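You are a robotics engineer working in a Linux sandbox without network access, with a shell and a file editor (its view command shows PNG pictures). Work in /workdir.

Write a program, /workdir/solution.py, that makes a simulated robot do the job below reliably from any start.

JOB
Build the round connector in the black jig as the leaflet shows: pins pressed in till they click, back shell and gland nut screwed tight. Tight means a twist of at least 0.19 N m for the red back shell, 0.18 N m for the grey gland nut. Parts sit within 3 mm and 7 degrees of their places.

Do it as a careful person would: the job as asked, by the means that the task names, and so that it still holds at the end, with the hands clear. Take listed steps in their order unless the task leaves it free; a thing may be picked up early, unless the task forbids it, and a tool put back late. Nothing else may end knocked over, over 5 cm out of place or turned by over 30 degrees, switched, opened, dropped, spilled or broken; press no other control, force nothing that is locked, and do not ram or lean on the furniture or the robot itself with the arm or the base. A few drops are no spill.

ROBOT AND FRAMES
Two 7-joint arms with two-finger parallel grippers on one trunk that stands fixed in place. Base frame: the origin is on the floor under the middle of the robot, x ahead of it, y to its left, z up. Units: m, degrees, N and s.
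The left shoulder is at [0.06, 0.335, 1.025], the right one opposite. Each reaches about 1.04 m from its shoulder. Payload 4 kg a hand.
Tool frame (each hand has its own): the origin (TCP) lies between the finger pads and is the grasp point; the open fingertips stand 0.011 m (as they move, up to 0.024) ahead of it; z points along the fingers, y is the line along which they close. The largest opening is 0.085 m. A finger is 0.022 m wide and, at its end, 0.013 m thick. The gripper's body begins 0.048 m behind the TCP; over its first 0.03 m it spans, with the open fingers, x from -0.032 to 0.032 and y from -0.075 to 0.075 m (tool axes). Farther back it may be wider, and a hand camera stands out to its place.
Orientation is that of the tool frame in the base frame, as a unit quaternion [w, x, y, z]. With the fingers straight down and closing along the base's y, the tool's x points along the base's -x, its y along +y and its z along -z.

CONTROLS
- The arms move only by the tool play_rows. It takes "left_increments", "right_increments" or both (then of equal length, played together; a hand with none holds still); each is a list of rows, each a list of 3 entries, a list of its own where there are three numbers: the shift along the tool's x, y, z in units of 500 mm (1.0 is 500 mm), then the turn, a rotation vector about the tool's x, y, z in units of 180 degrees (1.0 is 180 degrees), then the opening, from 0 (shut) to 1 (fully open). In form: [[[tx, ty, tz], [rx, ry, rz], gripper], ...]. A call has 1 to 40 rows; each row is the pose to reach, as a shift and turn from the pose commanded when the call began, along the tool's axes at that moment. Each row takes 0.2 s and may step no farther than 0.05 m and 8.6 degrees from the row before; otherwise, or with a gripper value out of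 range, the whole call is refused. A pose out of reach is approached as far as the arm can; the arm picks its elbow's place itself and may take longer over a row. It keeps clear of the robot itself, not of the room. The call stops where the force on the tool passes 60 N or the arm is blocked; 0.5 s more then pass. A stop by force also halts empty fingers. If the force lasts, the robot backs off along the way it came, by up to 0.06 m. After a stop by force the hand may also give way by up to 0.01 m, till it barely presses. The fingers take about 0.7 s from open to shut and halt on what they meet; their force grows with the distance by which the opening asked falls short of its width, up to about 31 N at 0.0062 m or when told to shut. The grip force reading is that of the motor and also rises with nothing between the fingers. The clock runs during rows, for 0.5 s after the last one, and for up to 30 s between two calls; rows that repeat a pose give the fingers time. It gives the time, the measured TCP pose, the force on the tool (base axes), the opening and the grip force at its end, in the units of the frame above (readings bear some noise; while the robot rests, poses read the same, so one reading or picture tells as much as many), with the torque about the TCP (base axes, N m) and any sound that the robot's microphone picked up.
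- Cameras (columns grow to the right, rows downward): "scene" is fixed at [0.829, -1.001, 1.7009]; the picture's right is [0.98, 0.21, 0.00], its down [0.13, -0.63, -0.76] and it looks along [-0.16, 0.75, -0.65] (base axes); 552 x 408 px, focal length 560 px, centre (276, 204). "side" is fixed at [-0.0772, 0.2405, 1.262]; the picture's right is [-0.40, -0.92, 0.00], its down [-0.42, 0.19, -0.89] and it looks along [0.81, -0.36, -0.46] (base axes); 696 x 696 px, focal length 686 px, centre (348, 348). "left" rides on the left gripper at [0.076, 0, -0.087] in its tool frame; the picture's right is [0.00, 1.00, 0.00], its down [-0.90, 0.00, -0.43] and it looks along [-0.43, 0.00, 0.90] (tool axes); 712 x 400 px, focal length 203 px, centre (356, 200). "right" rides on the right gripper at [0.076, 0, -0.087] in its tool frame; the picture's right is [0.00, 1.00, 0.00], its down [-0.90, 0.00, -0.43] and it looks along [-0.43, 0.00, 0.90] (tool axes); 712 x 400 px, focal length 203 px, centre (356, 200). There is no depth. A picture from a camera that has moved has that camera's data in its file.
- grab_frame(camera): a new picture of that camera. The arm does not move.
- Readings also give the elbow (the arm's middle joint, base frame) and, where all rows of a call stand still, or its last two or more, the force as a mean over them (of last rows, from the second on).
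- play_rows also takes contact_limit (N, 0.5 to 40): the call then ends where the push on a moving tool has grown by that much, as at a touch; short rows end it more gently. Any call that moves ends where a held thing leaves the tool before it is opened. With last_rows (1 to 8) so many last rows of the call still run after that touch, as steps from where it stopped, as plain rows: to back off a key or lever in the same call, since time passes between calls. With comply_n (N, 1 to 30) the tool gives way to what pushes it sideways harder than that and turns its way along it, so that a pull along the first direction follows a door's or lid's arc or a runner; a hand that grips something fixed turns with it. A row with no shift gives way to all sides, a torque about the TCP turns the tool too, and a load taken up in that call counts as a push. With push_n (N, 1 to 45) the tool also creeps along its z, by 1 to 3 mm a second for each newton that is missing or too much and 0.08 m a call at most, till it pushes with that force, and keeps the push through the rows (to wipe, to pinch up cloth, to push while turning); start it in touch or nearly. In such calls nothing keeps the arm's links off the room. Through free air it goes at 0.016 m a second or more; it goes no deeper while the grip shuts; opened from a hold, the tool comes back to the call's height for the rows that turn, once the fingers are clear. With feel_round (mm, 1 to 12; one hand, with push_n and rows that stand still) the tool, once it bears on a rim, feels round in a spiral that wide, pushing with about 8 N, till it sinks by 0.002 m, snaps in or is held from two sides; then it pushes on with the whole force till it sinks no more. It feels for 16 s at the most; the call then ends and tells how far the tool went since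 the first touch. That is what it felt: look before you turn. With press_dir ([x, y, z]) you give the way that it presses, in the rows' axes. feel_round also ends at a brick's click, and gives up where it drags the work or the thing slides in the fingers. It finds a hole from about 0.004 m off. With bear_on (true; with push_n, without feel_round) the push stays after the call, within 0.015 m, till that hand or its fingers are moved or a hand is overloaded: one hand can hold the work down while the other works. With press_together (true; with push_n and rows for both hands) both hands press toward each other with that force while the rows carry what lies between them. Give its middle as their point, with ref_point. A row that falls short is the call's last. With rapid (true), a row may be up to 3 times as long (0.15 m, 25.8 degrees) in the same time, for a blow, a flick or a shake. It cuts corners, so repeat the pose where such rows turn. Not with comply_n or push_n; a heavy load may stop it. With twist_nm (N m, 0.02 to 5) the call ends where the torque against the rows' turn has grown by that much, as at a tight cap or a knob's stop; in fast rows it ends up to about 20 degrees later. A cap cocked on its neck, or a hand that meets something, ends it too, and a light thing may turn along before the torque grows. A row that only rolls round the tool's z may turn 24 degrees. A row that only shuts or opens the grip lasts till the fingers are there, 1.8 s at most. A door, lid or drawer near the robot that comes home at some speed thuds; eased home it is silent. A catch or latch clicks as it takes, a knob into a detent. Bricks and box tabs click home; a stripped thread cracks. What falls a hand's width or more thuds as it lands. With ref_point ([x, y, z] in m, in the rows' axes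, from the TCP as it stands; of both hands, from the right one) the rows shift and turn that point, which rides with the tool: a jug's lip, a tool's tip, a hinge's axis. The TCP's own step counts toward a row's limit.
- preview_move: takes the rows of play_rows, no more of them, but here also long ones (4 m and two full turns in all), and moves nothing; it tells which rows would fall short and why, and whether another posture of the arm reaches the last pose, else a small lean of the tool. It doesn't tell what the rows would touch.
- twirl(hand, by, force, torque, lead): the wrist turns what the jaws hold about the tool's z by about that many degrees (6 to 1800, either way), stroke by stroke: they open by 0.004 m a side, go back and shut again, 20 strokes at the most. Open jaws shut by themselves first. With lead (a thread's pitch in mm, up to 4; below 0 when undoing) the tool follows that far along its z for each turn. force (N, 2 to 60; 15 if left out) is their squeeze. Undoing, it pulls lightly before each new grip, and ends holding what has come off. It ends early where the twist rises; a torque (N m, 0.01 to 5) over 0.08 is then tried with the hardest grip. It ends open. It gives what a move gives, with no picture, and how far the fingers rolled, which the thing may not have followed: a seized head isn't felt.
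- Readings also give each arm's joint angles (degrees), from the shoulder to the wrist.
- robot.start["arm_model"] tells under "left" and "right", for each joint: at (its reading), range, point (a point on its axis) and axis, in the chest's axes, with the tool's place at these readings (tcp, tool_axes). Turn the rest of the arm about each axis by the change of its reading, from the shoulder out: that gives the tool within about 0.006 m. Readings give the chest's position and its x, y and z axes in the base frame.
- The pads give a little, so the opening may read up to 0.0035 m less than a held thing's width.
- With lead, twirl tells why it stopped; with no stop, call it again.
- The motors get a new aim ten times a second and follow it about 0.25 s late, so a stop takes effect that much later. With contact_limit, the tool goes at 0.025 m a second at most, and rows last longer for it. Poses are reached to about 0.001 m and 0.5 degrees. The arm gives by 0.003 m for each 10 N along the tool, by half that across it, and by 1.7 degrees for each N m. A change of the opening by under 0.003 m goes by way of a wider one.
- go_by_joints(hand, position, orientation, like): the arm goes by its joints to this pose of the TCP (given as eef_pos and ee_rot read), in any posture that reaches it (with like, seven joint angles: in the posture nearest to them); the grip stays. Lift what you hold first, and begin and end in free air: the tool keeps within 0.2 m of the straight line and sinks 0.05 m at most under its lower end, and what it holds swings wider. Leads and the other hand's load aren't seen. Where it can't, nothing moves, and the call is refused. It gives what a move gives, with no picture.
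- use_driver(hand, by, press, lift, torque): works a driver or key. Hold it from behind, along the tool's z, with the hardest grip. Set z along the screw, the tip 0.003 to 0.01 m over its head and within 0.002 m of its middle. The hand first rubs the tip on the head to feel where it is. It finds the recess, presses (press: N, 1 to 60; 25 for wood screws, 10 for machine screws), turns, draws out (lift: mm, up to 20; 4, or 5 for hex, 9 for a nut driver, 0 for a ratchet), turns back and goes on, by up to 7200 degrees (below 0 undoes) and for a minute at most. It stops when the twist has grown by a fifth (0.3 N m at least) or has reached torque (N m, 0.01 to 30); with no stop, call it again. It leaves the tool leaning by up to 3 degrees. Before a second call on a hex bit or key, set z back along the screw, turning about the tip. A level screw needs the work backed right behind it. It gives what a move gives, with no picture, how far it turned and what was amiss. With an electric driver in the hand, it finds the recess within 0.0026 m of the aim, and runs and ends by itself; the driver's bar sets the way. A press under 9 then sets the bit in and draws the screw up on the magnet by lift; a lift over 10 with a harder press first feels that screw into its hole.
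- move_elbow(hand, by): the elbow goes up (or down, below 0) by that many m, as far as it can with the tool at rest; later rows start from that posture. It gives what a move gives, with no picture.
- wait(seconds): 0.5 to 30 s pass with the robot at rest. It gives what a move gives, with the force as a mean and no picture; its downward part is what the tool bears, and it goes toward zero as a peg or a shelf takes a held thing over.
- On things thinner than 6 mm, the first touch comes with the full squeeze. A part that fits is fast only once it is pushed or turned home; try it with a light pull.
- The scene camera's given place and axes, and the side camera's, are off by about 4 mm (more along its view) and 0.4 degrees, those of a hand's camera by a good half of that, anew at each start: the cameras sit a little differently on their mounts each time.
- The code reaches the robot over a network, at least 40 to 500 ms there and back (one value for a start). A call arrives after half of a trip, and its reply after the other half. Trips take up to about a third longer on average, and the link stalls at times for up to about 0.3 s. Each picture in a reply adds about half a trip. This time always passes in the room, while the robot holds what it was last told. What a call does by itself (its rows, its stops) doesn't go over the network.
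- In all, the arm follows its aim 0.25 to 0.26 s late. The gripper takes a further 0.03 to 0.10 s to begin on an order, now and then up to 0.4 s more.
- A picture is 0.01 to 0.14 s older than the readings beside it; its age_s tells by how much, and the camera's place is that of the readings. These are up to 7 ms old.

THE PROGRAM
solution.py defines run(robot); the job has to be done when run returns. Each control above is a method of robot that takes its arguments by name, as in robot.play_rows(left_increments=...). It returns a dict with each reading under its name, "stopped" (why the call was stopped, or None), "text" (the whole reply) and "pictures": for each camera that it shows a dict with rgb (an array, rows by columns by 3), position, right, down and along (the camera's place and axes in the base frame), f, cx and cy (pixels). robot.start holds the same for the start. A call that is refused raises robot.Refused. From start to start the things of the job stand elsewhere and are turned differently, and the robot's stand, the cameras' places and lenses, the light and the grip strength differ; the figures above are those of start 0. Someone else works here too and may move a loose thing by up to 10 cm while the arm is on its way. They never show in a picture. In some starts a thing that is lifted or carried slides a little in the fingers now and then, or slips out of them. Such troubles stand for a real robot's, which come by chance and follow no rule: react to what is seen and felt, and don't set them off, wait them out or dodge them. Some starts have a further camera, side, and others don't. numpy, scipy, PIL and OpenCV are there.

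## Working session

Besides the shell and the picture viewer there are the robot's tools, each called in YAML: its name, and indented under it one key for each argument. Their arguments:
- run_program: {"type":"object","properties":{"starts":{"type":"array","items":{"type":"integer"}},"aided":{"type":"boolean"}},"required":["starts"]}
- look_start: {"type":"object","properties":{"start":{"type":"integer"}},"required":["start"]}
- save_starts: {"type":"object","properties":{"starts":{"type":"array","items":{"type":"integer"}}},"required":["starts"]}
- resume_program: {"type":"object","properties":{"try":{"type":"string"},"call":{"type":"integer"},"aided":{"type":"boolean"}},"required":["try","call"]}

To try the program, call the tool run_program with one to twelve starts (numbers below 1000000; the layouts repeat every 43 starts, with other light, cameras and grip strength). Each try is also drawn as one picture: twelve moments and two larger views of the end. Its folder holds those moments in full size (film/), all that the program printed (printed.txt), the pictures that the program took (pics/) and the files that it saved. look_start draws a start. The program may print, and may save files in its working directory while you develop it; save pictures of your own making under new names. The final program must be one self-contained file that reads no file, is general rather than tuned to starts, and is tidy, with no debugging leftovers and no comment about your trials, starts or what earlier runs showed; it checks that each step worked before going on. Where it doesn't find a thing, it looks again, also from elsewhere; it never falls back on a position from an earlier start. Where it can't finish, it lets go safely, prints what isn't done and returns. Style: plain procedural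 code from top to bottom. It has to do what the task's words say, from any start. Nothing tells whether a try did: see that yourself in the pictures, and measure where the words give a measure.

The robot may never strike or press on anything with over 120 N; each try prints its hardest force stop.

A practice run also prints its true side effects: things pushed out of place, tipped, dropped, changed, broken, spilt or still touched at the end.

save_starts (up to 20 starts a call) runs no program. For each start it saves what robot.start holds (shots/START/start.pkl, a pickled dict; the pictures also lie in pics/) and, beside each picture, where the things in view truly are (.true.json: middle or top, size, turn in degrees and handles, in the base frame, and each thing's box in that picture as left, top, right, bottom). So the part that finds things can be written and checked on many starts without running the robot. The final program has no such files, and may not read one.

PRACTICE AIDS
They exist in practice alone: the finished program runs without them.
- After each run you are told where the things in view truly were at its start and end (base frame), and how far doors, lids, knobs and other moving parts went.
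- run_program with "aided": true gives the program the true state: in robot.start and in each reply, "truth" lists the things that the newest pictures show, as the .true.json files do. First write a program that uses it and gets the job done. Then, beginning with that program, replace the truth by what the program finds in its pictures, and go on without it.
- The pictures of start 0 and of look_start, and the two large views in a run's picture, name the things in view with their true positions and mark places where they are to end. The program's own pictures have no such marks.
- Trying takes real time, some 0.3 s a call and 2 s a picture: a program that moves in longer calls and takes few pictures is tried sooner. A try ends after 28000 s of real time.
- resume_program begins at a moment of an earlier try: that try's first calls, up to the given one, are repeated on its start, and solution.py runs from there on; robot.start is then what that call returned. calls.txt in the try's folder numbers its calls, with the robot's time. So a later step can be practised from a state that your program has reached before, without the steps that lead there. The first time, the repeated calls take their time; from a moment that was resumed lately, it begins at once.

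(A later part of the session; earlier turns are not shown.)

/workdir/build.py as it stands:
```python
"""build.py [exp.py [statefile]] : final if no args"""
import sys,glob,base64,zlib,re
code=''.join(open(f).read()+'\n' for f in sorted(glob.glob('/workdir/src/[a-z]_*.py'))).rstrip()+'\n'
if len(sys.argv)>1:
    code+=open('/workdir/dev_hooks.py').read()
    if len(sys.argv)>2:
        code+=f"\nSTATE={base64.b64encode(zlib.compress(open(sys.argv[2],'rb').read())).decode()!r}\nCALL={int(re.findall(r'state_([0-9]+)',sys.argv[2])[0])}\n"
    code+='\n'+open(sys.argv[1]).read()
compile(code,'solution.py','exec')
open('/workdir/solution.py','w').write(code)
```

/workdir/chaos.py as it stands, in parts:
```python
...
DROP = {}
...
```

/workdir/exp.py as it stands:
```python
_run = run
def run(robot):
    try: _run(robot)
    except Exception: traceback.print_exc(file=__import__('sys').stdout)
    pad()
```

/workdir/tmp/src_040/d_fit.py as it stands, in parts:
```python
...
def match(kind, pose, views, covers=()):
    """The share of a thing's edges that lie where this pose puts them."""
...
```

```bash
cd /workdir; for d in runs/042_*; do echo $d $(grep -c "FORCED DROP" $d/printed.txt) drops; grep "Trying again" $d/printed.txt | grep -v forced | cut -c1-160; done; sed -n '/FORCED DROP back/,$p' runs/042_start3026/printed.txt | cut -c1-200 | head -70; grep "seated insert\|held insert\|set_in insert\|seated shell" -A1 runs/042_start3026/printed.txt | cut -c1-150
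```

```text
runs/042_start3014 7 drops
Trying again: the arm was stopped on its way: stopped in row 14 (right hand): the held thing left the tool; the commanded pose is now the measured one
runs/042_start3019 7 drops
Trying again: the earth slipped out of the fingers
runs/042_start3026 4 drops
Trying again: the back is nowhere to be seen
runs/042_start3030 7 drops
runs/042_start3037 4 drops
Trying again: the earth slipped out of the fingers
Trying again: the arm does not reach
Trying again: the arm does not reach
runs/042_start3044 4 drops
[343 784s] FORCED DROP back 10 16 (700.1 -21.9 824.8 y9.8 t0.2) h 85 jig 64 edge 190
Trying again: forced drop
[345 788s] MISHAP {'back': [{'centre': [1.016, -0.04, 0.77], 'yaw': 1.0, 'tilt': 90, 'foot_top_z': [0.735, 0.804]}]}
[345 788s] checkpoint mishap
[356 812s] fallen back (615.2 6.0 756.1 y-11.5 t30.5) q 0.08 colour 0.01 ERR [-414.5   45.7   18.8] tilt 90 dyaw 0.0
[356 812s] examined [643.46   7.42 807.51] 0.0
[380 890s] look_for ring False (948.8 -113.8 739.9 y-0.0 t0.0) q 0.0
[380 890s]        ERR [ 3.8 -4.8 -0.1] tilt 0 dyaw 0.0
[380 890s] look_for ring False (948.8 -113.8 739.9 y-0.0 t0.0) q 0.0
[380 890s]        ERR [ 3.8 -4.8 -0.1] tilt 0 dyaw 0.0
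[380 890s] look_for ring False (948.8 -113.8 739.9 y-0.0 t0.0) q 0.0
[380 890s]        ERR [ 3.8 -4.8 -0.1] tilt 0 dyaw 0.0
[380 890s] look_for ring False (948.8 -113.8 739.9 y-0.0 t0.0) q 0.0
[380 890s]        ERR [ 3.8 -4.8 -0.1] tilt 0 dyaw 0.0
[380 890s] fallen back (1040.1 -76.4 763.7 y-0.0 t0.0) q 0.00 colour 0.00 ERR [ -8.9 -36.4  31.7] tilt 90 dyaw -0.0
[380 890s] examined [1040.12  -76.41  763.66] 0.0
[404 957s] fallen back (1024.1 -72.8 770.3 y67.4 t71.3) q 0.12 colour 0.70 ERR [-11.5   0.6  12.4] tilt 90 dyaw 0.0
[404 957s] examined [1044.66  -35.18  774.78] 0.0
[413 988s] calibrated left (643.4 6.9 739.9 y-44.9 t0.0) [ 1.57 -0.68 -0.99  0.37  0.79  0.82] 0.8
Trying again: the back is nowhere to be seen
[421 1007s] MISHAP {'back': [{'centre': [1.049, -0.04, 0.77], 'yaw': 1.0, 'tilt': 90, 'foot_top_z': [0.734, 0.806]}]}
[421 1007s] checkpoint mishap
[431 1038s] fallen back (615.9 6.3 757.8 y-0.7 t29.2) q 0.07 colour 0.02 ERR [-414.6   45.4   21. ] tilt 90 dyaw 0.0
[431 1038s] examined [643.46   7.42 807.51] 0.0
[455 1116s] look_for ring False (948.8 -113.8 739.9 y-0.0 t0.0) q 0.0
[455 1116s]        ERR [ 3.8 -4.8 -0.1] tilt 0 dyaw 0.0
[455 1116s] look_for ring False (948.8 -113.8 739.9 y-0.0 t0.0) q 0.0
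[455 1116s]        ERR [ 3.8 -4.8 -0.1] tilt 0 dyaw 0.0
[455 1116s] look_for ring False (948.8 -113.8 739.9 y-0.0 t0.0) q 0.0
[455 1116s]        ERR [ 3.8 -4.8 -0.1] tilt 0 dyaw 0.0
[455 1116s] look_for ring False (948.8 -113.8 739.9 y-0.0 t0.0) q 0.0
[455 1116s]        ERR [ 3.8 -4.8 -0.1] tilt 0 dyaw 0.0
[455 1116s] fallen back (1037.3 -69.4 836.2 y0.0 t168.5) q 0.00 colour 0.00 ERR [-10.6 -36.9  28.9] tilt 90 dyaw 0.0
[455 1116s] examined [1040.9   -76.47  763.04] 0.0
[479 1182s] fallen back (1028.8 -71.4 768.0 y70.5 t70.1) q 0.12 colour 0.70 ERR [-9.   2.5 10.9] tilt 90 dyaw 0.0
[479 1182s] examined [1044.2   -35.28  774.62] 0.0
Stopped: the back is nowhere to be seen
Not fitted: back, seal, ring, nut
[490 1214s] MISHAP {'back': [{'centre': [1.049, -0.04, 0.77], 'yaw': 1.0, 'tilt': 90, 'foot_top_z': [0.734, 0.806]}]}
[490 1214s] checkpoint mishap
========================================================================================================================================================================================================
[68 204s] seated shell q 0.74 off [0.01 0.47 0.25] ERR [-0.5 -0.6  0.1] tilt 0 dyaw -0.3
[68 204s] checkpoint insert
--
[79 229s] held insert q None [-5.09  0.2  39.8 ] axis [10.33 -0.19] w 0.0453
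[79 229s]        ERR [ 0.   0.2 -0.4] tilt 0 dyaw 0.0
--
[112 337s] held insert q None [ 0.31  0.19 38.18] axis [ 0.03 -0.3 ] w 0.045
[112 337s]        ERR [ 0.2 -0.3  0.3] tilt 0 dyaw 0.5
[114 343s] held insert q None [ 0.28  0.24 38.1 ] axis [ 0.19 -0.3 ] w 0.045
[114 343s]        ERR [-0.2  0.3 -0.2] tilt 0 dyaw -0.1
--
[116 347s] set_in insert [ 0.24 -0.68 -0.07]
[121 354s] play_rows {'stopped': 'TOUCH z819.9'} [-0.9, 0.4, 0.1] w 0.0
--
[125 358s] seated insert q 0.87 off [ 0.21 -0.7   0.06] ERR [-0.  -0.  -0.1] tilt 0 dyaw 0.4
[125 358s] checkpoint earth
```

View /workdir/runs/042_start3026/film.png

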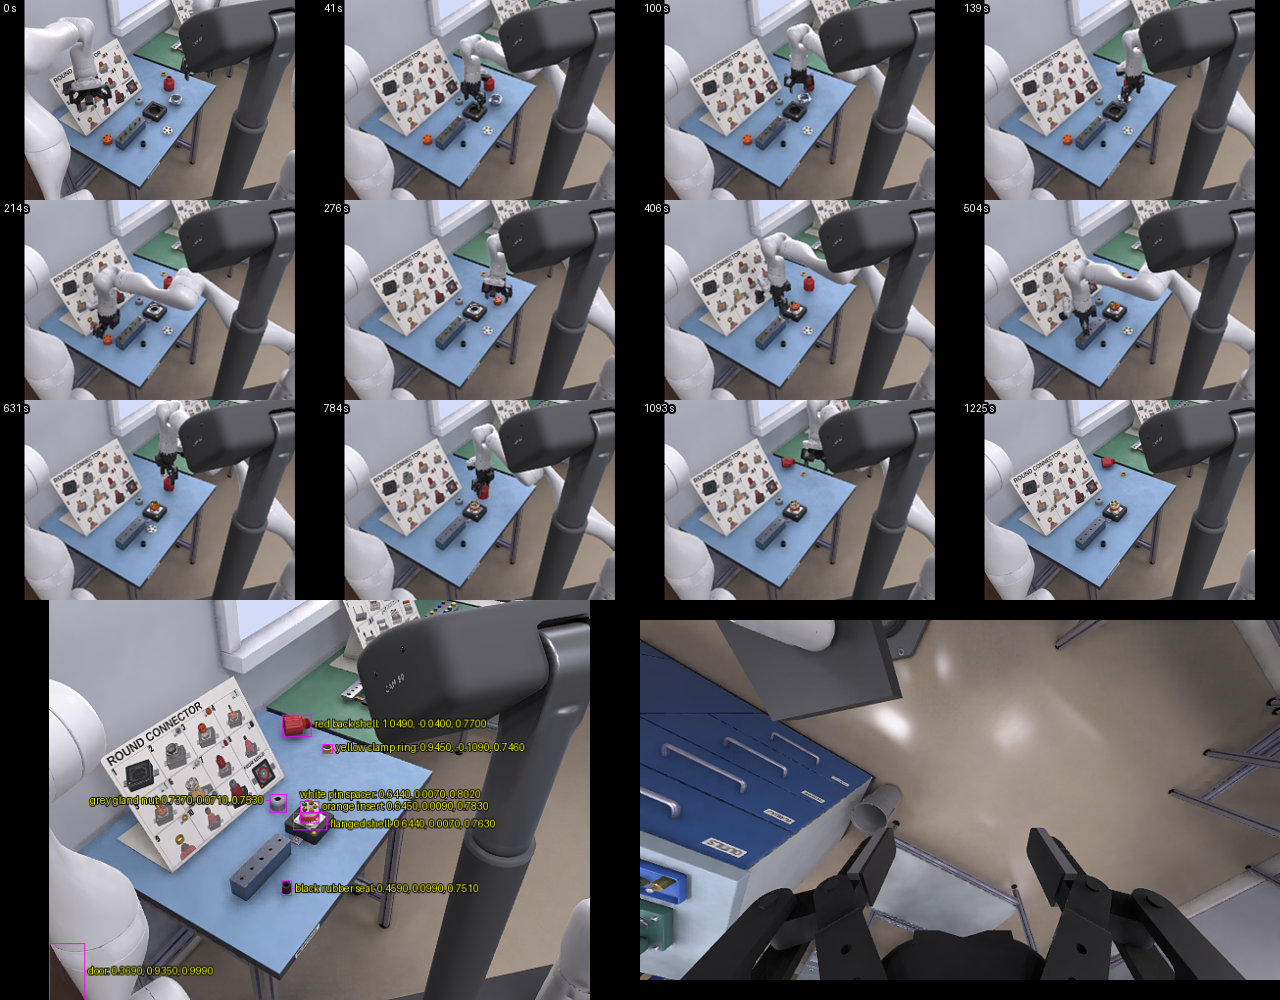

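```bash
cd /workdir && grep -B9 -A6 "earth slipped" runs/042_start3019/printed.txt runs/042_start3037/printed.txt -h | cut -c1-190; echo; grep -B7 -A3 "does not reach" runs/042_start3037/printed.txt | cut -c1-220
```

```text
[130 362s] seated insert q 0.87 off [ 0.14  0.08 -0.04] ERR [-0.  -0.6 -0.3] tilt 0 dyaw -0.1
[130 362s] checkpoint earth
[130 362s] choose earth left (557.6 230.1 822.2 y-165.0 t180.0) False
[132 367s] look_for earth True (559.2 227.8 743.8 y148.0 t0.0) q 0.65
[132 367s]        ERR [ 0.2 -0.2 -0.2] tilt 0 dyaw 0.0
[132 367s] rack (559.2 227.8 739.8 y148.0 t0.0) [{'centre': [0.559, 0.228, 0.765], 'yaw': -34.0, 'tilt': 0, 'foot_top_z': [0.74, 0.79]}]
[132 367s] choose earth left (559.2 227.8 822.2 y-165.0 t180.0) False
[138 376s] play_rows {'stopped': 'stopped in row 4 (left hand): the held thing left the tool; the commanded pose is now the measured one'} [-0.1, 0.0, 0.6] w 0.0002
[138 376s] picked earth [ 0.37  0.13 78.14] axis [-0.1  -0.13]
Trying again: the earth slipped out of the fingers
[138 376s] MISHAP {'earth': [{'centre': [0.56, 0.228, 0.777], 'yaw': -36.0, 'tilt': 0, 'foot_top_z': [0.744, 0.81]}]}
[138 376s] checkpoint mishap
[143 384s] look_for earth True (559.1 228.1 743.8 y148.0 t0.0) q 0.77
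[143 384s]        ERR [-0.9  0.1 -0.2] tilt 0 dyaw -0.0
[143 384s] FOUND earth (559.1 228.1 743.8 y148.0 t0.0) ERR [-0.9  0.1 -0.2] tilt 0 dyaw -0.0
[143 384s] choose earth left (559.1 228.1 822.2 y180.0 t180.0) False
--
[64 156s] play_rows {'push': "{'push_n': 8} z819.8"} [-2.2, -1.1, 8.2] w 0.0
[67 159s] seated insert q 0.86 off [ 0.18  0.06 -0.09] ERR [ 0.2 -0.5 -0.5] tilt 0 dyaw 0.2
[67 159s] checkpoint earth
[67 159s] choose earth right (440.0 125.0 822.0 y-105.0 t180.0) False
[69 163s] look_for earth True (439.3 122.1 743.6 y118.0 t0.0) q 0.59
[69 163s]        ERR [ 0.3 -0.9 -0.4] tilt 0 dyaw -0.0
[69 163s] rack (439.3 122.1 739.6 y118.0 t0.0) [{'centre': [0.439, 0.123, 0.765], 'yaw': -63.0, 'tilt': 0, 'foot_top_z': [0.74, 0.79]}]
[69 163s] choose earth right (439.3 122.1 822.0 y-105.0 t180.0) False
[80 177s] picked earth [-0.2   0.19 79.04] axis [ 0.14 -0.18]
Trying again: the earth slipped out of the fingers
[80 177s] MISHAP {'earth': [{'centre': [0.439, 0.123, 0.777], 'yaw': -66.0, 'tilt': 0, 'foot_top_z': [0.744, 0.81]}]}
[80 177s] checkpoint mishap
[85 183s] look_for earth True (439.4 122.2 743.6 y118.0 t0.0) q 0.66
[85 183s]        ERR [ 0.4 -0.8 -0.4] tilt 0 dyaw 0.0
[85 183s] FOUND earth (439.4 122.2 743.6 y118.0 t0.0) ERR [ 0.4 -0.8 -0.4] tilt 0 dyaw 0.0
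[85 183s] choose earth right (439.4 122.2 822.0 y-105.0 t180.0) False

[377 827s] FOUND seal (679.6 -67.1 750.4 y64.3 t90.0) ERR [-0.6 -0.2 -0.6] tilt 90 dyaw -0.0
[377 827s] FOUND ran 51 edge 242
[377 827s] options seal [(3.0, 'r', -10, 0.036), (3.1, 'r', -20, 0.036), (7.0, 'r', -30, 0.036), (15.5, 'r', -40, 0.036)]
[377 827s] options seal [(0.0, 'r', 0, 0.036), (0.5, 'r', 10, 0.036), (1.3, 'r', -10, 0.036), (1.4, 'r', 20, 0.036)]
[379 843s] pick_fallen seal True right cost 3.0 yaw 64 lean -10 open 0.036 slide 0 [] [  30.   60.   25.   58.  -33.   62. -119.]
[388 854s] picked seal [13.42  0.   14.41] axis [-56.46  -0.01]
[394 889s] UNWOUND [  5.  27. -17.  65.   8.  89.  -5.]
Trying again: the arm does not reach
[396 903s] MISHAP {'seal': [{'centre': [0.637, -0.204, 0.775], 'yaw': 5.0, 'tilt': 4, 'foot_top_z': [0.763, 0.787]}]}
[396 903s] checkpoint mishap
[399 919s] play_rows {'stopped': 'TOUCH z765.7'} [-0.3, 0.7, 0.5] w 0.0213
--
[410 939s] examined [684.43 -57.15 750.41] 0.79
[410 939s] FOUND seal (689.0 -46.1 750.4 y63.9 t90.0) ERR [ 0.2  0.  -0.6] tilt 90 dyaw 0.0
[410 939s] options seal [(5.4, 'r', -10, 0.036), (5.4, 'r', -20, 0.036), (10.2, 'r', -30, 0.036), (16.8, 'r', -40, 0.036)]
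[410 939s] options seal [(0.2, 'r', 0, 0.036), (0.8, 'r', 10, 0.036), (1.8, 'r', 20, 0.036), (3.6, 'r', -10, 0.036)]
[413 963s] pick_fallen seal True right cost 5.4 yaw 64 lean -10 open 0.036 slide 0 [] [  22.   58.    3.   58.  -12.   58. -130.]
[422 974s] picked seal [-14.02   0.04  19.34] axis [56.41 -0.18]
[428 1006s] UNWOUND [  4.  27. -18.  65.   8.  89.  -6.]
Trying again: the arm does not reach
[429 1014s] MISHAP {'seal': [{'centre': [0.639, -0.178, 0.769], 'yaw': 5.0, 'tilt': 1, 'foot_top_z': [0.758, 0.781]}]}
[429 1014s] checkpoint mishap
[432 1030s] play_rows {'stopped': 'TOUCH z767.2'} [-0.6, 0.3, 1.3] w 0.0215
```

```bash
cd /workdir && python - <<'E'
import glob,re,collections
L=collections.defaultdict(list)
for d in sorted(glob.glob('runs/*')):
    r,s=re.match(r'runs/(\d+)_start(\d+)',d).groups()
    try: t=open(d+'/printed.txt').read()
    except: continue
    if int(r)>=27 and ('built 12' in t or (int(r)==40 and 'is built' in t)): L[int(s)%43].append(int(r))
for k in range(43): print(k,L[k],end='; ')
E
python build.py exp.py
```

```text
0 [27, 40]; 1 [27, 32, 40]; 2 [27, 35]; 3 [28, 40]; 4 [27, 42]; 5 [27, 35, 40]; 6 []; 7 [27, 40]; 8 [28, 35]; 9 [28, 42]; 10 [28]; 11 [27, 35]; 12 [28]; 13 [28, 40]; 14 [27, 35]; 15 [27]; 16 [27]; 17 [27, 35, 40]; 18 [27]; 19 [28]; 20 [28, 35, 42]; 21 [28]; 22 [28, 40]; 23 [28, 35]; 24 [29]; 25 [29]; 26 [30, 35, 40]; 27 [30, 42]; 28 [29]; 29 [30, 35]; 30 [29]; 31 [29, 40]; 32 [29, 35]; 33 [29]; 34 [42]; 35 [30, 35]; 36 []; 37 [30]; 38 [30, 40]; 39 [30, 40]; 40 []; 41 []; 42 []; 
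```

run_program:
  starts: [3059,3089,3063,3065,3068,3069,3071,3072,3074,3077,3078,3081]
  aided: true

```text
start 3059: the program ran to its end; ended at 977 s after 387 calls; force stops 0; side effects: none; picture: runs/043_start3059/film.png
truly, at the start (base frame, m): flanged shell middle [0.459, 0.006, 0.759], turned 139.0 degrees; orange insert middle [0.571, -0.097, 0.753], turned -55.0 degrees; white pin spacer middle [0.63, 0.004, 0.746], turned -151.0 degrees; black rubber seal middle [0.792, -0.012, 0.751], turned 135.0 degrees; yellow clamp ring middle [0.669, 0.164, 0.746], turned -94.0 degrees; green earth pin middle [0.362, 0.192, 0.777], turned -42.0 degrees; brass pin middle [0.312, 0.237, 0.778], turned -42.0 degrees; brass pin middle [0.337, 0.214, 0.778], turned -42.0 degrees; brass pin middle [0.387, 0.169, 0.778], turned -42.0 degrees; brass pin middle [0.413, 0.146, 0.778], turned -42.0 degrees; red back shell middle [0.785, -0.12, 0.778], turned 100.0 degrees; grey gland nut middle [0.653, -0.142, 0.753], turned -85.0 degrees; pin rack middle [0.362, 0.192, 0.765], turned -42.0 degrees; leaflet middle [0.802, 0.256, 0.873], turned -42.0 degrees; door lever middle [0.503, 0.801, 1.021], turned to -0.0 degrees (shut 0.0, open 40.0)
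truly, at the end (base frame, m): flanged shell middle [0.573, 0.078, 0.763], turned -44.0 degrees; orange insert middle [0.574, 0.079, 0.783], turned -45.0 degrees; white pin spacer middle [0.573, 0.077, 0.802], turned -117.0 degrees; black rubber seal middle [0.572, 0.078, 0.845], turned 148.0 degrees; yellow clamp ring middle [0.572, 0.078, 0.852], turned -85.0 degrees; green earth pin middle [0.583, 0.088, 0.783], turned -89.0 degrees; brass pin middle [0.586, 0.071, 0.785], turned -23.0 degrees; brass pin middle [0.571, 0.063, 0.785], turned -59.0 degrees; brass pin middle [0.558, 0.075, 0.785], turned -67.0 degrees; brass pin middle [0.566, 0.09, 0.785], turned -59.0 degrees; red back shell middle [0.573, 0.078, 0.808], turned 121.0 degrees; grey gland nut middle [0.573, 0.078, 0.849], turned -90.0 degrees; door lever middle [0.503, 0.801, 1.021], turned to -0.0 degrees (shut 0.0, open 40.0); door middle [0.298, 1.006, 0.999], turned to 0.0 degrees (shut 0.0, open 100.0)
truly, parts that move: door lever turns from 0 (shut) to 40 (open) degrees: -0 at the start, -0 to -0 on the way, -0 at the end; door turns from 0 (shut) to 100 (open) degrees: 0 at the start, 0 to 0 on the way, 0 at the end
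 [-0.3   0.49  0.  ] ERR [-0.6 -0.8 -0.1] tilt 0 dyaw 0.0
The connector is built.
==============================================================================================================================================================================================================================================================================================================================================================================================================================================================================================================================================================================================================================================================================================================================================================================================================================================================================================================================================================================================================================================================================================================================================================================================================================================================================================================================================================================================================================================================================================================================================================================================================================================================================================================================================================================================================================================================================================================================================================================================================================================================================================================================================================================================================================================================================================================================================================================================================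================================================================================== built 12 t 976.5

start 3089: the program ran to its end; ended at 1015 s after 370 calls; force stops 0; side effects: none; picture: runs/043_start3089/film.png
truly, at the start (base frame, m): flanged shell middle [0.376, 0.099, 0.759], turned -153.0 degrees; orange insert middle [0.302, 0.233, 0.753], turned 61.0 degrees; white pin spacer middle [0.618, -0.087, 0.746], turned -147.0 degrees; black rubber seal middle [0.742, 0.079, 0.751], turned 76.0 degrees; yellow clamp ring middle [0.506, 0.012, 0.746], turned 76.0 degrees; green earth pin middle [0.456, 0.227, 0.777], turned -53.0 degrees; brass pin middle [0.415, 0.281, 0.778], turned -53.0 degrees; brass pin middle [0.435, 0.254, 0.778], turned -53.0 degrees; brass pin middle [0.476, 0.2, 0.778], turned -53.0 degrees; brass pin middle [0.496, 0.173, 0.778], turned -53.0 degrees; red back shell middle [0.782, -0.137, 0.778], turned 172.0 degrees; grey gland nut middle [0.684, -0.201, 0.753], turned -108.0 degrees; pin rack middle [0.456, 0.227, 0.765], turned -53.0 degrees; leaflet middle [0.746, 0.292, 0.873], turned -49.0 degrees; door lever middle [0.503, 0.801, 1.021], turned to -0.0 degrees (shut 0.0, open 40.0)
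truly, at the end (base frame, m): flanged shell middle [0.573, 0.078, 0.763], turned -44.0 degrees; orange insert middle [0.574, 0.079, 0.783], turned -43.0 degrees; white pin spacer middle [0.573, 0.078, 0.802], turned -115.0 degrees; black rubber seal middle [0.573, 0.077, 0.845], turned 59.0 degrees; yellow clamp ring middle [0.572, 0.077, 0.852], turned 90.0 degrees; green earth pin middle [0.583, 0.088, 0.783], turned -95.0 degrees; brass pin middle [0.586, 0.071, 0.785], turned -60.0 degrees; brass pin middle [0.571, 0.063, 0.785], turned -125.0 degrees; brass pin middle [0.559, 0.075, 0.785], turned -20.0 degrees; brass pin middle [0.566, 0.09, 0.785], turned -80.0 degrees; red back shell middle [0.573, 0.078, 0.808], turned 113.0 degrees; grey gland nut middle [0.573, 0.078, 0.849], turned -70.0 degrees; door lever middle [0.503, 0.801, 1.021], turned to -0.0 degrees (shut 0.0, open 40.0); door middle [0.298, 1.006, 0.999], turned to 0.0 degrees (shut 0.0, open 100.0)
truly, parts that move: door lever turns from 0 (shut) to 40 (open) degrees: -0 at the start, -0 to -0 on the way, -0 at the end; door turns from 0 (shut) to 100 (open) degrees: 0 at the start, 0 to 0 on the way, 0 at the end
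[-0.05  0.8   0.33] ERR [-0.3 -0.1  0.1] tilt 0 dyaw 0.0
The connector is built.
===============================================================================================================================================================================================================================================================================================================================================================================================================================================================================================================================================================================================================================================================================================================================================================================================================================================================================================================================================================================================================================================================================================================================================================================================================================================================================================================================================================================================================================================================================================================================================================================================================================================================================================================================================================================================================================================================================================================================================================================================================================================================================================================================================================================================================================================================================================================================================================================================================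================================================================================= built 12 t 1014.8

start 3063: the program ran to its end; ended at 811 s after 341 calls; force stops 0; side effects: none; picture: runs/043_start3063/film.png
truly, at the start (base frame, m): flanged shell middle [0.393, -0.013, 0.759], turned 140.0 degrees; orange insert middle [0.337, 0.035, 0.753], turned -54.0 degrees; white pin spacer middle [0.598, -0.182, 0.746], turned 30.0 degrees; black rubber seal middle [0.478, -0.063, 0.751], turned 156.0 degrees; yellow clamp ring middle [0.615, -0.28, 0.746], turned 53.0 degrees; green earth pin middle [0.537, 0.082, 0.777], turned -34.0 degrees; brass pin middle [0.48, 0.12, 0.778], turned -34.0 degrees; brass pin middle [0.508, 0.101, 0.778], turned -34.0 degrees; brass pin middle [0.565, 0.063, 0.778], turned -34.0 degrees; brass pin middle [0.593, 0.044, 0.778], turned -34.0 degrees; red back shell middle [0.766, -0.262, 0.778], turned 179.0 degrees; grey gland nut middle [0.665, -0.153, 0.753], turned 37.0 degrees; leaflet middle [0.7, 0.138, 0.873], turned -44.0 degrees; pin rack middle [0.537, 0.082, 0.765], turned -34.0 degrees
truly, at the end (base frame, m): flanged shell middle [0.573, -0.064, 0.763], turned -44.0 degrees; orange insert middle [0.574, -0.062, 0.783], turned -44.0 degrees; white pin spacer middle [0.573, -0.064, 0.802], turned 28.0 degrees; black rubber seal middle [0.572, -0.064, 0.845], turned 158.0 degrees; yellow clamp ring middle [0.573, -0.064, 0.852], turned 68.0 degrees; green earth pin middle [0.583, -0.053, 0.783], turned -101.0 degrees; brass pin middle [0.586, -0.07, 0.785], turned -13.0 degrees; brass pin middle [0.571, -0.078, 0.785], turned -75.0 degrees; brass pin middle [0.559, -0.066, 0.785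], turned -28.0 degrees; brass pin middle [0.566, -0.051, 0.785], turned -43.0 degrees; red back shell middle [0.573, -0.064, 0.808], turned -164.0 degrees; grey gland nut middle [0.573, -0.064, 0.849], turned 22.0 degrees; door middle [0.298, 0.864, 0.999], turned to 0.0 degrees (shut 0.0, open 100.0)
truly, parts that move: door turns from 0 (shut) to 100 (open) degrees: 0 at the start, 0 to 0 on the way, 0 at the end
[-0.08  0.45  0.16] ERR [-0.5  0.1  0.3] tilt 0 dyaw -0.0
The connector is built.
======================================================================================================================================================================================================================================================================================================================================================================================================================================================================================================================================================================================================================================================================================================================================================================================================================================================================================================================================================================================================================================================================================================================================================================================================================================================================================================================================================================================================================================================================================================================================================================================================================================================================================================================================================================================================================================================================================================================================================================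========================================================================================================================================================================================================================================================================================================================================================================================================================================================================================================================== built 12 t 811.3

start 3065: the program ran to its end; ended at 938 s after 377 calls; force stops 0; side effects: none; picture: runs/043_start3065/film.png
truly, at the start (base frame, m): flanged shell middle [0.618, 0.287, 0.759], turned 106.0 degrees; orange insert middle [0.532, 0.02, 0.753], turned -15.0 degrees; white pin spacer middle [0.766, -0.103, 0.746], turned -16.0 degrees; black rubber seal middle [0.752, -0.262, 0.751], turned 141.0 degrees; yellow clamp ring middle [0.824, -0.181, 0.746], turned -71.0 degrees; green earth pin middle [0.617, 0.155, 0.777], turned -36.0 degrees; brass pin middle [0.562, 0.195, 0.778], turned -36.0 degrees; brass pin middle [0.59, 0.175, 0.778], turned -36.0 degrees; brass pin middle [0.645, 0.135, 0.778], turned -36.0 degrees; brass pin middle [0.672, 0.115, 0.778], turned -36.0 degrees; red back shell middle [0.886, -0.139, 0.778], turned -141.0 degrees; grey gland nut middle [0.619, -0.115, 0.753], turned -32.0 degrees; pin rack middle [0.617, 0.155, 0.765], turned -36.0 degrees
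truly, at the end (base frame, m): flanged shell middle [0.643, 0.007, 0.763], turned -44.0 degrees; orange insert middle [0.645, 0.008, 0.783], turned -43.0 degrees; white pin spacer middle [0.644, 0.007, 0.802], turned -43.0 degrees; black rubber seal middle [0.644, 0.007, 0.845], turned -176.0 degrees; yellow clamp ring middle [0.644, 0.007, 0.852], turned -56.0 degrees; green earth pin middle [0.653, 0.018, 0.783], turned -96.0 degrees; brass pin middle [0.657, 0.001, 0.785], turned 2.0 degrees; brass pin middle [0.642, -0.007, 0.785], turned -129.0 degrees; brass pin middle [0.629, 0.004, 0.785], turned -53.0 degrees; brass pin middle [0.637, 0.02, 0.785], turned -41.0 degrees; red back shell middle [0.643, 0.007, 0.808], turned 175.0 degrees; grey gland nut middle [0.643, 0.007, 0.849], turned -37.0 degrees; door lever middle [0.573, 0.731, 1.021], turned to -0.0 degrees (shut 0.0, open 40.0); door middle [0.369, 0.935, 0.999], turned to 0.0 degrees (shut 0.0, open 100.0)
truly, parts that move: door lever turns from 0 (shut) to 40 (open) degrees: -0 at the start, -0 to -0 on the way, -0 at the end; door turns from 0 (shut) to 100 (open) degrees: 0 at the start, 0 to 0 on the way, 0 at the end
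off [-0.72 -0.63  0.15] ERR [0.3 0.3 0.3] tilt 0 dyaw 0.0
The connector is built.
==============================================================================================================================================================================================================================================================================================================================================================================================================================================================================================================================================================================================================================================================================================================================================================================================================================================================================================================================================================================================================================================================================================================================================================================================================================================================================================================================================================================================================================================================================================================================================================================================================================================================================================================================================================================================================================================================================================================================================================================================================================================================================================================================================================================================================================================================================================================================================================================================================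================================================================================== built 12 t 937.6

start 3068: the program ran to its end; ended at 1022 s after 400 calls; force stops 0; side effects: none; picture: runs/043_start3068/film.png
truly, at the start (base frame, m): flanged shell middle [0.417, 0.009, 0.759], turned -143.0 degrees; orange insert middle [0.508, -0.158, 0.753], turned 157.0 degrees; white pin spacer middle [0.598, -0.213, 0.746], turned -24.0 degrees; black rubber seal middle [0.523, -0.026, 0.751], turned 110.0 degrees; yellow clamp ring middle [0.701, -0.175, 0.746], turned 57.0 degrees; green earth pin middle [0.484, 0.092, 0.777], turned -46.0 degrees; brass pin middle [0.437, 0.141, 0.778], turned -46.0 degrees; brass pin middle [0.46, 0.116, 0.778], turned -46.0 degrees; brass pin middle [0.508, 0.067, 0.778], turned -46.0 degrees; brass pin middle [0.531, 0.043, 0.778], turned -46.0 degrees; red back shell middle [0.941, -0.158, 0.778], turned 159.0 degrees; grey gland nut middle [0.669, -0.29, 0.753], turned -164.0 degrees; pin rack middle [0.484, 0.092, 0.765], turned -46.0 degrees; door lever middle [0.538, 0.625, 1.021], turned to -0.0 degrees (shut 0.0, open 40.0); leaflet middle [0.755, 0.041, 0.873], turned -43.0 degrees
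truly, at the end (base frame, m): flanged shell middle [0.608, -0.099, 0.763], turned -44.0 degrees; orange insert middle [0.609, -0.098, 0.783], turned -42.0 degrees; white pin spacer middle [0.608, -0.099, 0.802], turned -42.0 degrees; black rubber seal middle [0.608, -0.099, 0.845], turned 100.0 degrees; yellow clamp ring middle [0.607, -0.099, 0.852], turned 75.0 degrees; green earth pin middle [0.618, -0.088, 0.783], turned -100.0 degrees; brass pin middle [0.621, -0.105, 0.785], turned -49.0 degrees; brass pin middle [0.606, -0.113, 0.785], turned -61.0 degrees; brass pin middle [0.594, -0.102, 0.785], turned -75.0 degrees; brass pin middle [0.601, -0.086, 0.785], turned -62.0 degrees; red back shell middle [0.608, -0.099, 0.808], turned -166.0 degrees; grey gland nut middle [0.608, -0.099, 0.849], turned -167.0 degrees; door middle [0.334, 0.829, 0.999], turned to 0.0 degrees (shut 0.0, open 100.0); door lever middle [0.538, 0.625, 1.021], turned to -0.0 degrees (shut 0.0, open 40.0)
truly, parts that move: door lever turns from 0 (shut) to 40 (open) degrees: -0 at the start, -0 to -0 on the way, -0 at the end; door turns from 0 (shut) to 100 (open) degrees: 0 at the start, 0 to 0 on the way, 0 at the end
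-0.85 -0.27  0.33] ERR [-0.1 -0.   0.4] tilt 0 dyaw -0.0
The connector is built.
===============================================================================================================================================================================================================================================================================================================================================================================================================================================================================================================================================================================================================================================================================================================================================================================================================================================================================================================================================================================================================================================================================================================================================================================================================================================================================================================================================================================================================================================================================================================================================================================================================================================================================================================================================================================================================================================================================================================================================================================================================================================================================================================================================================================================================================================================================================================================================================================================================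================================================================================= built 12 t 1021.8

start 3069: the program ran to its end; ended at 1140 s after 437 calls; force stops 0; side effects: none; picture: runs/043_start3069/film.png
truly, at the start (base frame, m): flanged shell middle [0.699, -0.115, 0.759], turned 56.0 degrees; orange insert middle [0.515, 0.251, 0.753], turned -12.0 degrees; white pin spacer middle [0.513, -0.026, 0.746], turned -156.0 degrees; black rubber seal middle [0.459, 0.099, 0.751], turned -19.0 degrees; yellow clamp ring middle [0.945, -0.109, 0.746], turned 128.0 degrees; green earth pin middle [0.521, 0.143, 0.777], turned -46.0 degrees; brass pin middle [0.474, 0.192, 0.778], turned -46.0 degrees; brass pin middle [0.498, 0.168, 0.778], turned -46.0 degrees; brass pin middle [0.545, 0.118, 0.778], turned -46.0 degrees; brass pin middle [0.569, 0.094, 0.778], turned -46.0 degrees; red back shell middle [0.821, -0.11, 0.778], turned -68.0 degrees; grey gland nut middle [0.737, 0.071, 0.753], turned 125.0 degrees; pin rack middle [0.521, 0.143, 0.765], turned -46.0 degrees; leaflet middle [0.776, 0.254, 0.873], turned -48.0 degrees
truly, at the end (base frame, m): flanged shell middle [0.643, 0.007, 0.763], turned -44.0 degrees; orange insert middle [0.645, 0.008, 0.783], turned -44.0 degrees; white pin spacer middle [0.644, 0.007, 0.802], turned -115.0 degrees; black rubber seal middle [0.644, 0.007, 0.845], turned -17.0 degrees; yellow clamp ring middle [0.644, 0.007, 0.852], turned 112.0 degrees; green earth pin middle [0.654, 0.018, 0.783], turned -2.0 degrees; brass pin middle [0.657, 0.001, 0.785], turned -16.0 degrees; brass pin middle [0.642, -0.007, 0.785], turned -50.0 degrees; brass pin middle [0.63, 0.004, 0.785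], turned -51.0 degrees; brass pin middle [0.637, 0.02, 0.785], turned -65.0 degrees; red back shell middle [0.643, 0.007, 0.808], turned -111.0 degrees; grey gland nut middle [0.643, 0.007, 0.849], turned 74.0 degrees; door lever middle [0.573, 0.731, 1.021], turned to -0.0 degrees (shut 0.0, open 40.0); door middle [0.369, 0.935, 0.999], turned to 0.0 degrees (shut 0.0, open 100.0)
truly, parts that move: door lever turns from 0 (shut) to 40 (open) degrees: -0 at the start, -0 to -0 on the way, -0 at the end; door turns from 0 (shut) to 100 (open) degrees: 0 at the start, 0 to 0 on the way, 0 at the end
f [-0.04 -0.14 -0.  ] ERR [0.3 0.4 0.1] tilt 0 dyaw -0.0
The connector is built.
==========================================================================================================================================================================================================================================================================================================================================================================================================================================================================================================================================================================================================================================================================================================================================================================================================================================================================================================================================================================================================================================================================================================================================================================================================================================================================================================================================================================================================================================================================================================================================================================================================================================================================================================================================================================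====================================================================================================================================================================================================================================================================================================================================================================================================================================================================================================================================================================================================================================================================================================================== built 12 t 1140.4

start 3071: the program ran to its end; ended at 902 s after 370 calls; force stops 0; side effects: none; picture: runs/043_start3071/film.png
truly, at the start (base frame, m): flanged shell middle [0.426, 0.036, 0.759], turned -66.0 degrees; orange insert middle [0.352, 0.108, 0.753], turned 178.0 degrees; white pin spacer middle [0.721, 0.002, 0.746], turned 50.0 degrees; black rubber seal middle [0.502, 0.003, 0.751], turned -32.0 degrees; yellow clamp ring middle [0.623, -0.216, 0.746], turned -38.0 degrees; green earth pin middle [0.598, 0.1, 0.777], turned -34.0 degrees; brass pin middle [0.541, 0.138, 0.778], turned -34.0 degrees; brass pin middle [0.57, 0.119, 0.778], turned -34.0 degrees; brass pin middle [0.626, 0.081, 0.778], turned -34.0 degrees; brass pin middle [0.654, 0.062, 0.778], turned -34.0 degrees; red back shell middle [0.734, -0.177, 0.778], turned -142.0 degrees; grey gland nut middle [0.602, -0.123, 0.753], turned -91.0 degrees; pin rack middle [0.598, 0.1, 0.765], turned -34.0 degrees; leaflet middle [0.855, 0.111, 0.873], turned -44.0 degrees
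truly, at the end (base frame, m): flanged shell middle [0.608, -0.028, 0.763], turned -44.0 degrees; orange insert middle [0.609, -0.027, 0.783], turned -44.0 degrees; white pin spacer middle [0.608, -0.029, 0.802], turned 28.0 degrees; black rubber seal middle [0.608, -0.029, 0.845], turned -33.0 degrees; yellow clamp ring middle [0.608, -0.029, 0.852], turned -7.0 degrees; green earth pin middle [0.618, -0.018, 0.783], turned -104.0 degrees; brass pin middle [0.621, -0.035, 0.785], turned 11.0 degrees; brass pin middle [0.606, -0.043, 0.785], turned -71.0 degrees; brass pin middle [0.594, -0.031, 0.785], turned -28.0 degrees; brass pin middle [0.601, -0.016, 0.785], turned -42.0 degrees; red back shell middle [0.608, -0.028, 0.808], turned -126.0 degrees; grey gland nut middle [0.608, -0.028, 0.849], turned -108.0 degrees; door lever middle [0.538, 0.695, 1.021], turned to -0.0 degrees (shut 0.0, open 40.0); door middle [0.334, 0.899, 0.999], turned to 0.0 degrees (shut 0.0, open 100.0)
truly, parts that move: door lever turns from 0 (shut) to 40 (open) degrees: -0 at the start, -0 to -0 on the way, -0 at the end; door turns from 0 (shut) to 100 (open) degrees: 0 at the start, 0 to 0 on the way, 0 at the end
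[-0.58  0.76  0.32] ERR [ 0.1 -0.2  0.3] tilt 0 dyaw -0.0
The connector is built.
==============================================================================================================================================================================================================================================================================================================================================================================================================================================================================================================================================================================================================================================================================================================================================================================================================================================================================================================================================================================================================================================================================================================================================================================================================================================================================================================================================================================================================================================================================================================================================================================================================================================================================================================================================================================================================================================================================================================================================================================================================================================================================================================================================================================================================================================================================================================================================================================================================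================================================================================== built 12 t 902.3

start 3072: the program ran to its end; ended at 939 s after 367 calls; force stops 0; side effects: none; picture: runs/043_start3072/film.png
truly, at the start (base frame, m): flanged shell middle [0.372, 0.178, 0.759], turned -64.0 degrees; orange insert middle [0.587, 0.397, 0.753], turned -56.0 degrees; white pin spacer middle [0.431, 0.103, 0.746], turned 119.0 degrees; black rubber seal middle [0.813, -0.001, 0.751], turned -76.0 degrees; yellow clamp ring middle [0.769, -0.149, 0.746], turned -115.0 degrees; green earth pin middle [0.52, 0.223, 0.777], turned -36.0 degrees; brass pin middle [0.465, 0.262, 0.778], turned -36.0 degrees; brass pin middle [0.493, 0.243, 0.778], turned -36.0 degrees; brass pin middle [0.548, 0.203, 0.778], turned -36.0 degrees; brass pin middle [0.575, 0.183, 0.778], turned -36.0 degrees; red back shell middle [0.694, 0.083, 0.778], turned 63.0 degrees; grey gland nut middle [0.653, -0.196, 0.753], turned 108.0 degrees; pin rack middle [0.52, 0.223, 0.765], turned -36.0 degrees; door lever middle [0.538, 0.766, 1.021], turned to -0.0 degrees (shut 0.0, open 40.0); leaflet middle [0.873, 0.154, 0.873], turned -43.0 degrees
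truly, at the end (base frame, m): flanged shell middle [0.608, 0.042, 0.763], turned -44.0 degrees; orange insert middle [0.609, 0.044, 0.783], turned -44.0 degrees; white pin spacer middle [0.608, 0.043, 0.802], turned 100.0 degrees; black rubber seal middle [0.608, 0.042, 0.845], turned -72.0 degrees; yellow clamp ring middle [0.608, 0.042, 0.852], turned -143.0 degrees; green earth pin middle [0.619, 0.053, 0.783], turned 2.0 degrees; brass pin middle [0.621, 0.036, 0.785], turned -38.0 degrees; brass pin middle [0.606, 0.028, 0.785], turned -68.0 degrees; brass pin middle [0.594, 0.04, 0.785], turned -53.0 degrees; brass pin middle [0.602, 0.056, 0.785], turned -69.0 degrees; red back shell middle [0.608, 0.042, 0.808], turned 65.0 degrees; grey gland nut middle [0.608, 0.042, 0.849], turned 75.0 degrees; door lever middle [0.538, 0.766, 1.021], turned to -0.0 degrees (shut 0.0, open 40.0); door middle [0.334, 0.97, 0.999], turned to 0.0 degrees (shut 0.0, open 100.0)
truly, parts that move: door lever turns from 0 (shut) to 40 (open) degrees: -0 at the start, -0 to -0 on the way, -0 at the end; door turns from 0 (shut) to 100 (open) degrees: 0 at the start, 0 to 0 on the way, 0 at the end
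[-0.56  0.2   0.24] ERR [-0.2  0.5  0.1] tilt 0 dyaw -0.0
The connector is built.
==============================================================================================================================================================================================================================================================================================================================================================================================================================================================================================================================================================================================================================================================================================================================================================================================================================================================================================================================================================================================================================================================================================================================================================================================================================================================================================================================================================================================================================================================================================================================================================================================================================================================================================================================================================================================================================================================================================================================================================================================================================================================================================================================================================================================================================================================================================================================================================================================================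================================================================================== built 12 t 938.8

start 3074: the program ran to its end; ended at 802 s after 294 calls; force stops 0; side effects: none; picture: runs/043_start3074/film.png
truly, at the start (base frame, m): flanged shell middle [0.525, 0.098, 0.759], turned -39.0 degrees; orange insert middle [0.295, -0.207, 0.753], turned 153.0 degrees; white pin spacer middle [0.459, -0.294, 0.746], turned -72.0 degrees; black rubber seal middle [0.472, -0.073, 0.751], turned 34.0 degrees; yellow clamp ring middle [0.325, -0.271, 0.746], turned -161.0 degrees; green earth pin middle [0.384, 0.047, 0.777], turned -83.0 degrees; brass pin middle [0.375, 0.115, 0.778], turned -83.0 degrees; brass pin middle [0.38, 0.081, 0.778], turned -83.0 degrees; brass pin middle [0.388, 0.014, 0.778], turned -83.0 degrees; brass pin middle [0.392, -0.02, 0.778], turned -83.0 degrees; red back shell middle [0.336, -0.379, 0.778], turned 55.0 degrees; grey gland nut middle [0.457, -0.455, 0.753], turned 177.0 degrees; pin rack middle [0.384, 0.047, 0.765], turned -83.0 degrees; leaflet middle [0.642, -0.203, 0.873], turned -99.0 degrees
truly, at the end (base frame, m): flanged shell middle [0.41, -0.15, 0.763], turned -89.0 degrees; orange insert middle [0.412, -0.149, 0.783], turned -90.0 degrees; white pin spacer middle [0.41, -0.148, 0.802], turned -20.0 degrees; black rubber seal middle [0.41, -0.149, 0.845], turned 33.0 degrees; yellow clamp ring middle [0.41, -0.15, 0.852], turned -149.0 degrees; green earth pin middle [0.425, -0.149, 0.783], turned -65.0 degrees; brass pin middle [0.415, -0.163, 0.785], turned -104.0 degrees; brass pin middle [0.398, -0.158, 0.785], turned -120.0 degrees; brass pin middle [0.398, -0.141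, 0.785], turned -94.0 degrees; brass pin middle [0.415, -0.136, 0.785], turned -95.0 degrees; red back shell middle [0.41, -0.15, 0.808], turned 96.0 degrees; grey gland nut middle [0.41, -0.15, 0.849], turned -156.0 degrees; orange top plate middle [0.474, -0.78, 0.758], turned -90.0 degrees
72 off [0.27 0.85 0.32] ERR [0.4 0.4 0.2] tilt 0 dyaw 0.0
The connector is built.
=======================================================================================================================================================================================================================================================================================================================================================================================================================================================================================================================================================================================================================================================================================================================================================================================================================================================================================================================================================================================================================================================================================================================================================================================================================================================================================================================================================================================================================================================================================================================================================================================================================================================================================================================================================================================================================================================================================================================================================================================================================================================================================================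========================================================================================================================================================================================================================================================================================================================================================================================= built 12 t 802.0

start 3077: the program ran to its end; ended at 788 s after 308 calls; force stops 0; side effects: none; picture: runs/043_start3077/film.png
truly, at the start (base frame, m): flanged shell middle [0.439, 0.07, 0.759], turned 89.0 degrees; orange insert middle [0.464, -0.042, 0.753], turned -72.0 degrees; white pin spacer middle [0.511, -0.109, 0.746], turned -155.0 degrees; black rubber seal middle [0.687, -0.05, 0.751], turned 119.0 degrees; yellow clamp ring middle [0.712, -0.213, 0.746], turned -98.0 degrees; green earth pin middle [0.423, 0.213, 0.777], turned -44.0 degrees; brass pin middle [0.375, 0.26, 0.778], turned -44.0 degrees; brass pin middle [0.399, 0.236, 0.778], turned -44.0 degrees; brass pin middle [0.448, 0.189, 0.778], turned -44.0 degrees; brass pin middle [0.472, 0.165, 0.778], turned -44.0 degrees; red back shell middle [0.63, -0.097, 0.778], turned 109.0 degrees; grey gland nut middle [0.565, -0.16, 0.753], turned 54.0 degrees; leaflet middle [0.735, 0.214, 0.873], turned -55.0 degrees; pin rack middle [0.423, 0.213, 0.765], turned -44.0 degrees; door lever middle [0.503, 0.731, 1.021], turned to -0.0 degrees (shut 0.0, open 40.0)
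truly, at the end (base frame, m): flanged shell middle [0.573, 0.007, 0.763], turned -44.0 degrees; orange insert middle [0.574, 0.008, 0.783], turned -43.0 degrees; white pin spacer middle [0.574, 0.007, 0.802], turned 173.0 degrees; black rubber seal middle [0.573, 0.007, 0.845], turned 132.0 degrees; yellow clamp ring middle [0.573, 0.007, 0.852], turned -68.0 degrees; green earth pin middle [0.583, 0.018, 0.783], turned -84.0 degrees; brass pin middle [0.586, 0.001, 0.785], turned -65.0 degrees; brass pin middle [0.571, -0.007, 0.785], turned -57.0 degrees; brass pin middle [0.559, 0.005, 0.785], turned -78.0 degrees; brass pin middle [0.566, 0.02, 0.785], turned -63.0 degrees; red back shell middle [0.573, 0.007, 0.808], turned 125.0 degrees; grey gland nut middle [0.573, 0.007, 0.849], turned 46.0 degrees; door lever middle [0.503, 0.731, 1.021], turned to -0.0 degrees (shut 0.0, open 40.0); door middle [0.298, 0.935, 0.999], turned to 0.0 degrees (shut 0.0, open 100.0)
truly, parts that move: door lever turns from 0 (shut) to 40 (open) degrees: -0 at the start, -0 to -0 on the way, -0 at the end; door turns from 0 (shut) to 100 (open) degrees: 0 at the start, 0 to 0 on the way, 0 at the end
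 [-0.67 -0.06  0.29] ERR [-0.9 -0.   0.2] tilt 0 dyaw 0.0
The connector is built.
==============================================================================================================================================================================================================================================================================================================================================================================================================================================================================================================================================================================================================================================================================================================================================================================================================================================================================================================================================================================================================================================================================================================================================================================================================================================================================================================================================================================================================================================================================================================================================================================================================================================================================================================================================================================================================================================================================================================================================================================================================================================================================================================================================================================================================================================================================================================================================================================================================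================================================================================== built 12 t 787.7

start 3078: the program ran to its end; ended at 964 s after 383 calls; force stops 0; side effects: none; picture: runs/043_start3078/film.png
truly, at the start (base frame, m): flanged shell middle [0.641, 0.31, 0.759], turned 83.0 degrees; orange insert middle [0.462, -0.002, 0.753], turned 156.0 degrees; white pin spacer middle [0.873, -0.318, 0.746], turned 94.0 degrees; black rubber seal middle [0.609, -0.137, 0.751], turned -152.0 degrees; yellow clamp ring middle [0.584, -0.083, 0.746], turned 16.0 degrees; green earth pin middle [0.537, 0.07, 0.777], turned -48.0 degrees; brass pin middle [0.492, 0.121, 0.778], turned -48.0 degrees; brass pin middle [0.515, 0.095, 0.778], turned -48.0 degrees; brass pin middle [0.56, 0.045, 0.778], turned -48.0 degrees; brass pin middle [0.583, 0.02, 0.778], turned -48.0 degrees; red back shell middle [0.818, -0.241, 0.778], turned 57.0 degrees; grey gland nut middle [0.807, -0.03, 0.753], turned 95.0 degrees; pin rack middle [0.537, 0.07, 0.765], turned -48.0 degrees
truly, at the end (base frame, m): flanged shell middle [0.679, -0.028, 0.763], turned -44.0 degrees; orange insert middle [0.68, -0.027, 0.783], turned -45.0 degrees; white pin spacer middle [0.679, -0.028, 0.802], turned 99.0 degrees; black rubber seal middle [0.679, -0.028, 0.845], turned -156.0 degrees; yellow clamp ring middle [0.679, -0.028, 0.852], turned 16.0 degrees; green earth pin middle [0.689, -0.018, 0.783], turned -98.0 degrees; brass pin middle [0.692, -0.035, 0.785], turned -82.0 degrees; brass pin middle [0.676, -0.043, 0.785], turned -70.0 degrees; brass pin middle [0.664, -0.031, 0.785], turned -63.0 degrees; brass pin middle [0.672, -0.015, 0.785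], turned -40.0 degrees; red back shell middle [0.679, -0.028, 0.808], turned 72.0 degrees; grey gland nut middle [0.679, -0.028, 0.849], turned 92.0 degrees; door middle [0.404, 0.899, 0.999], turned to 0.0 degrees (shut 0.0, open 100.0); door lever middle [0.609, 0.695, 1.021], turned to -0.0 degrees (shut 0.0, open 40.0)
truly, parts that move: door turns from 0 (shut) to 100 (open) degrees: 0 at the start, 0 to 0 on the way, 0 at the end; door lever turns from 0 (shut) to 40 (open) degrees: -0 at the start, -0 to -0 on the way, -0 at the end
[-0.42  0.18  0.2 ] ERR [-0.5 -0.3  0.1] tilt 0 dyaw -0.0
The connector is built.
======================================================================================================================================================================================================================================================================================================================================================================================================================================================================================================================================================================================================================================================================================================================================================================================================================================================================================================================================================================================================================================================================================================================================================================================================================================================================================================================================================================================================================================================================================================================================================================================================================================================================================================================================================================================================================================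========================================================================================================================================================================================================================================================================================================================================================================================================================================================================================================================================================================================================================================================== built 12 t 963.9

start 3081: the program ran to its end; ended at 1033 s after 389 calls; force stops 0; side effects: none; picture: runs/043_start3081/film.png
truly, at the start (base frame, m): flanged shell middle [0.475, 0.011, 0.759], turned -178.0 degrees; orange insert middle [0.442, -0.094, 0.753], turned 171.0 degrees; white pin spacer middle [0.616, -0.242, 0.746], turned 81.0 degrees; black rubber seal middle [0.669, -0.094, 0.751], turned 14.0 degrees; yellow clamp ring middle [0.728, -0.152, 0.746], turned 48.0 degrees; green earth pin middle [0.502, 0.126, 0.777], turned -38.0 degrees; brass pin middle [0.449, 0.168, 0.778], turned -38.0 degrees; brass pin middle [0.476, 0.147, 0.778], turned -38.0 degrees; brass pin middle [0.529, 0.106, 0.778], turned -38.0 degrees; brass pin middle [0.556, 0.085, 0.778], turned -38.0 degrees; red back shell middle [0.693, -0.282, 0.778], turned -129.0 degrees; grey gland nut middle [0.495, -0.158, 0.753], turned 28.0 degrees; pin rack middle [0.502, 0.126, 0.765], turned -38.0 degrees; door lever middle [0.503, 0.66, 1.021], turned to -0.0 degrees (shut 0.0, open 40.0); leaflet middle [0.744, 0.133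, 0.873], turned -40.0 degrees
truly, at the end (base frame, m): flanged shell middle [0.573, -0.064, 0.763], turned -44.0 degrees; orange insert middle [0.574, -0.062, 0.783], turned -45.0 degrees; white pin spacer middle [0.573, -0.063, 0.802], turned 99.0 degrees; black rubber seal middle [0.573, -0.063, 0.845], turned 41.0 degrees; yellow clamp ring middle [0.573, -0.063, 0.852], turned 62.0 degrees; green earth pin middle [0.583, -0.053, 0.783], turned -97.0 degrees; brass pin middle [0.586, -0.07, 0.785], turned -22.0 degrees; brass pin middle [0.571, -0.078, 0.785], turned -65.0 degrees; brass pin middle [0.558, -0.066, 0.785], turned -64.0 degrees; brass pin middle [0.566, -0.05, 0.785], turned -82.0 degrees; red back shell middle [0.573, -0.064, 0.808], turned -97.0 degrees; grey gland nut middle [0.573, -0.064, 0.849], turned 8.0 degrees; door lever middle [0.503, 0.66, 1.021], turned to -0.0 degrees (shut 0.0, open 40.0); door middle [0.298, 0.864, 0.999], turned to 0.0 degrees (shut 0.0, open 100.0)
truly, parts that move: door lever turns from 0 (shut) to 40 (open) degrees: -0 at the start, -0 to -0 on the way, -0 at the end; door turns from 0 (shut) to 100 (open) degrees: 0 at the start, 0 to 0 on the way, 0 at the end
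[-0.64 -0.91  0.39] ERR [-0.3  0.1  0.6] tilt 0 dyaw 0.0
The connector is built.
===============================================================================================================================================================================================================================================================================================================================================================================================================================================================================================================================================================================================================================================================================================================================================================================================================================================================================================================================================================================================================================================================================================================================================================================================================================================================================================================================================================================================================================================================================================================================================================================================================================================================================================================================================================================================================================================================================================================================================================================================================================================================================================================================================================================================================================================================================================================================================================================================================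================================================================================= built 12 t 1032.7
```

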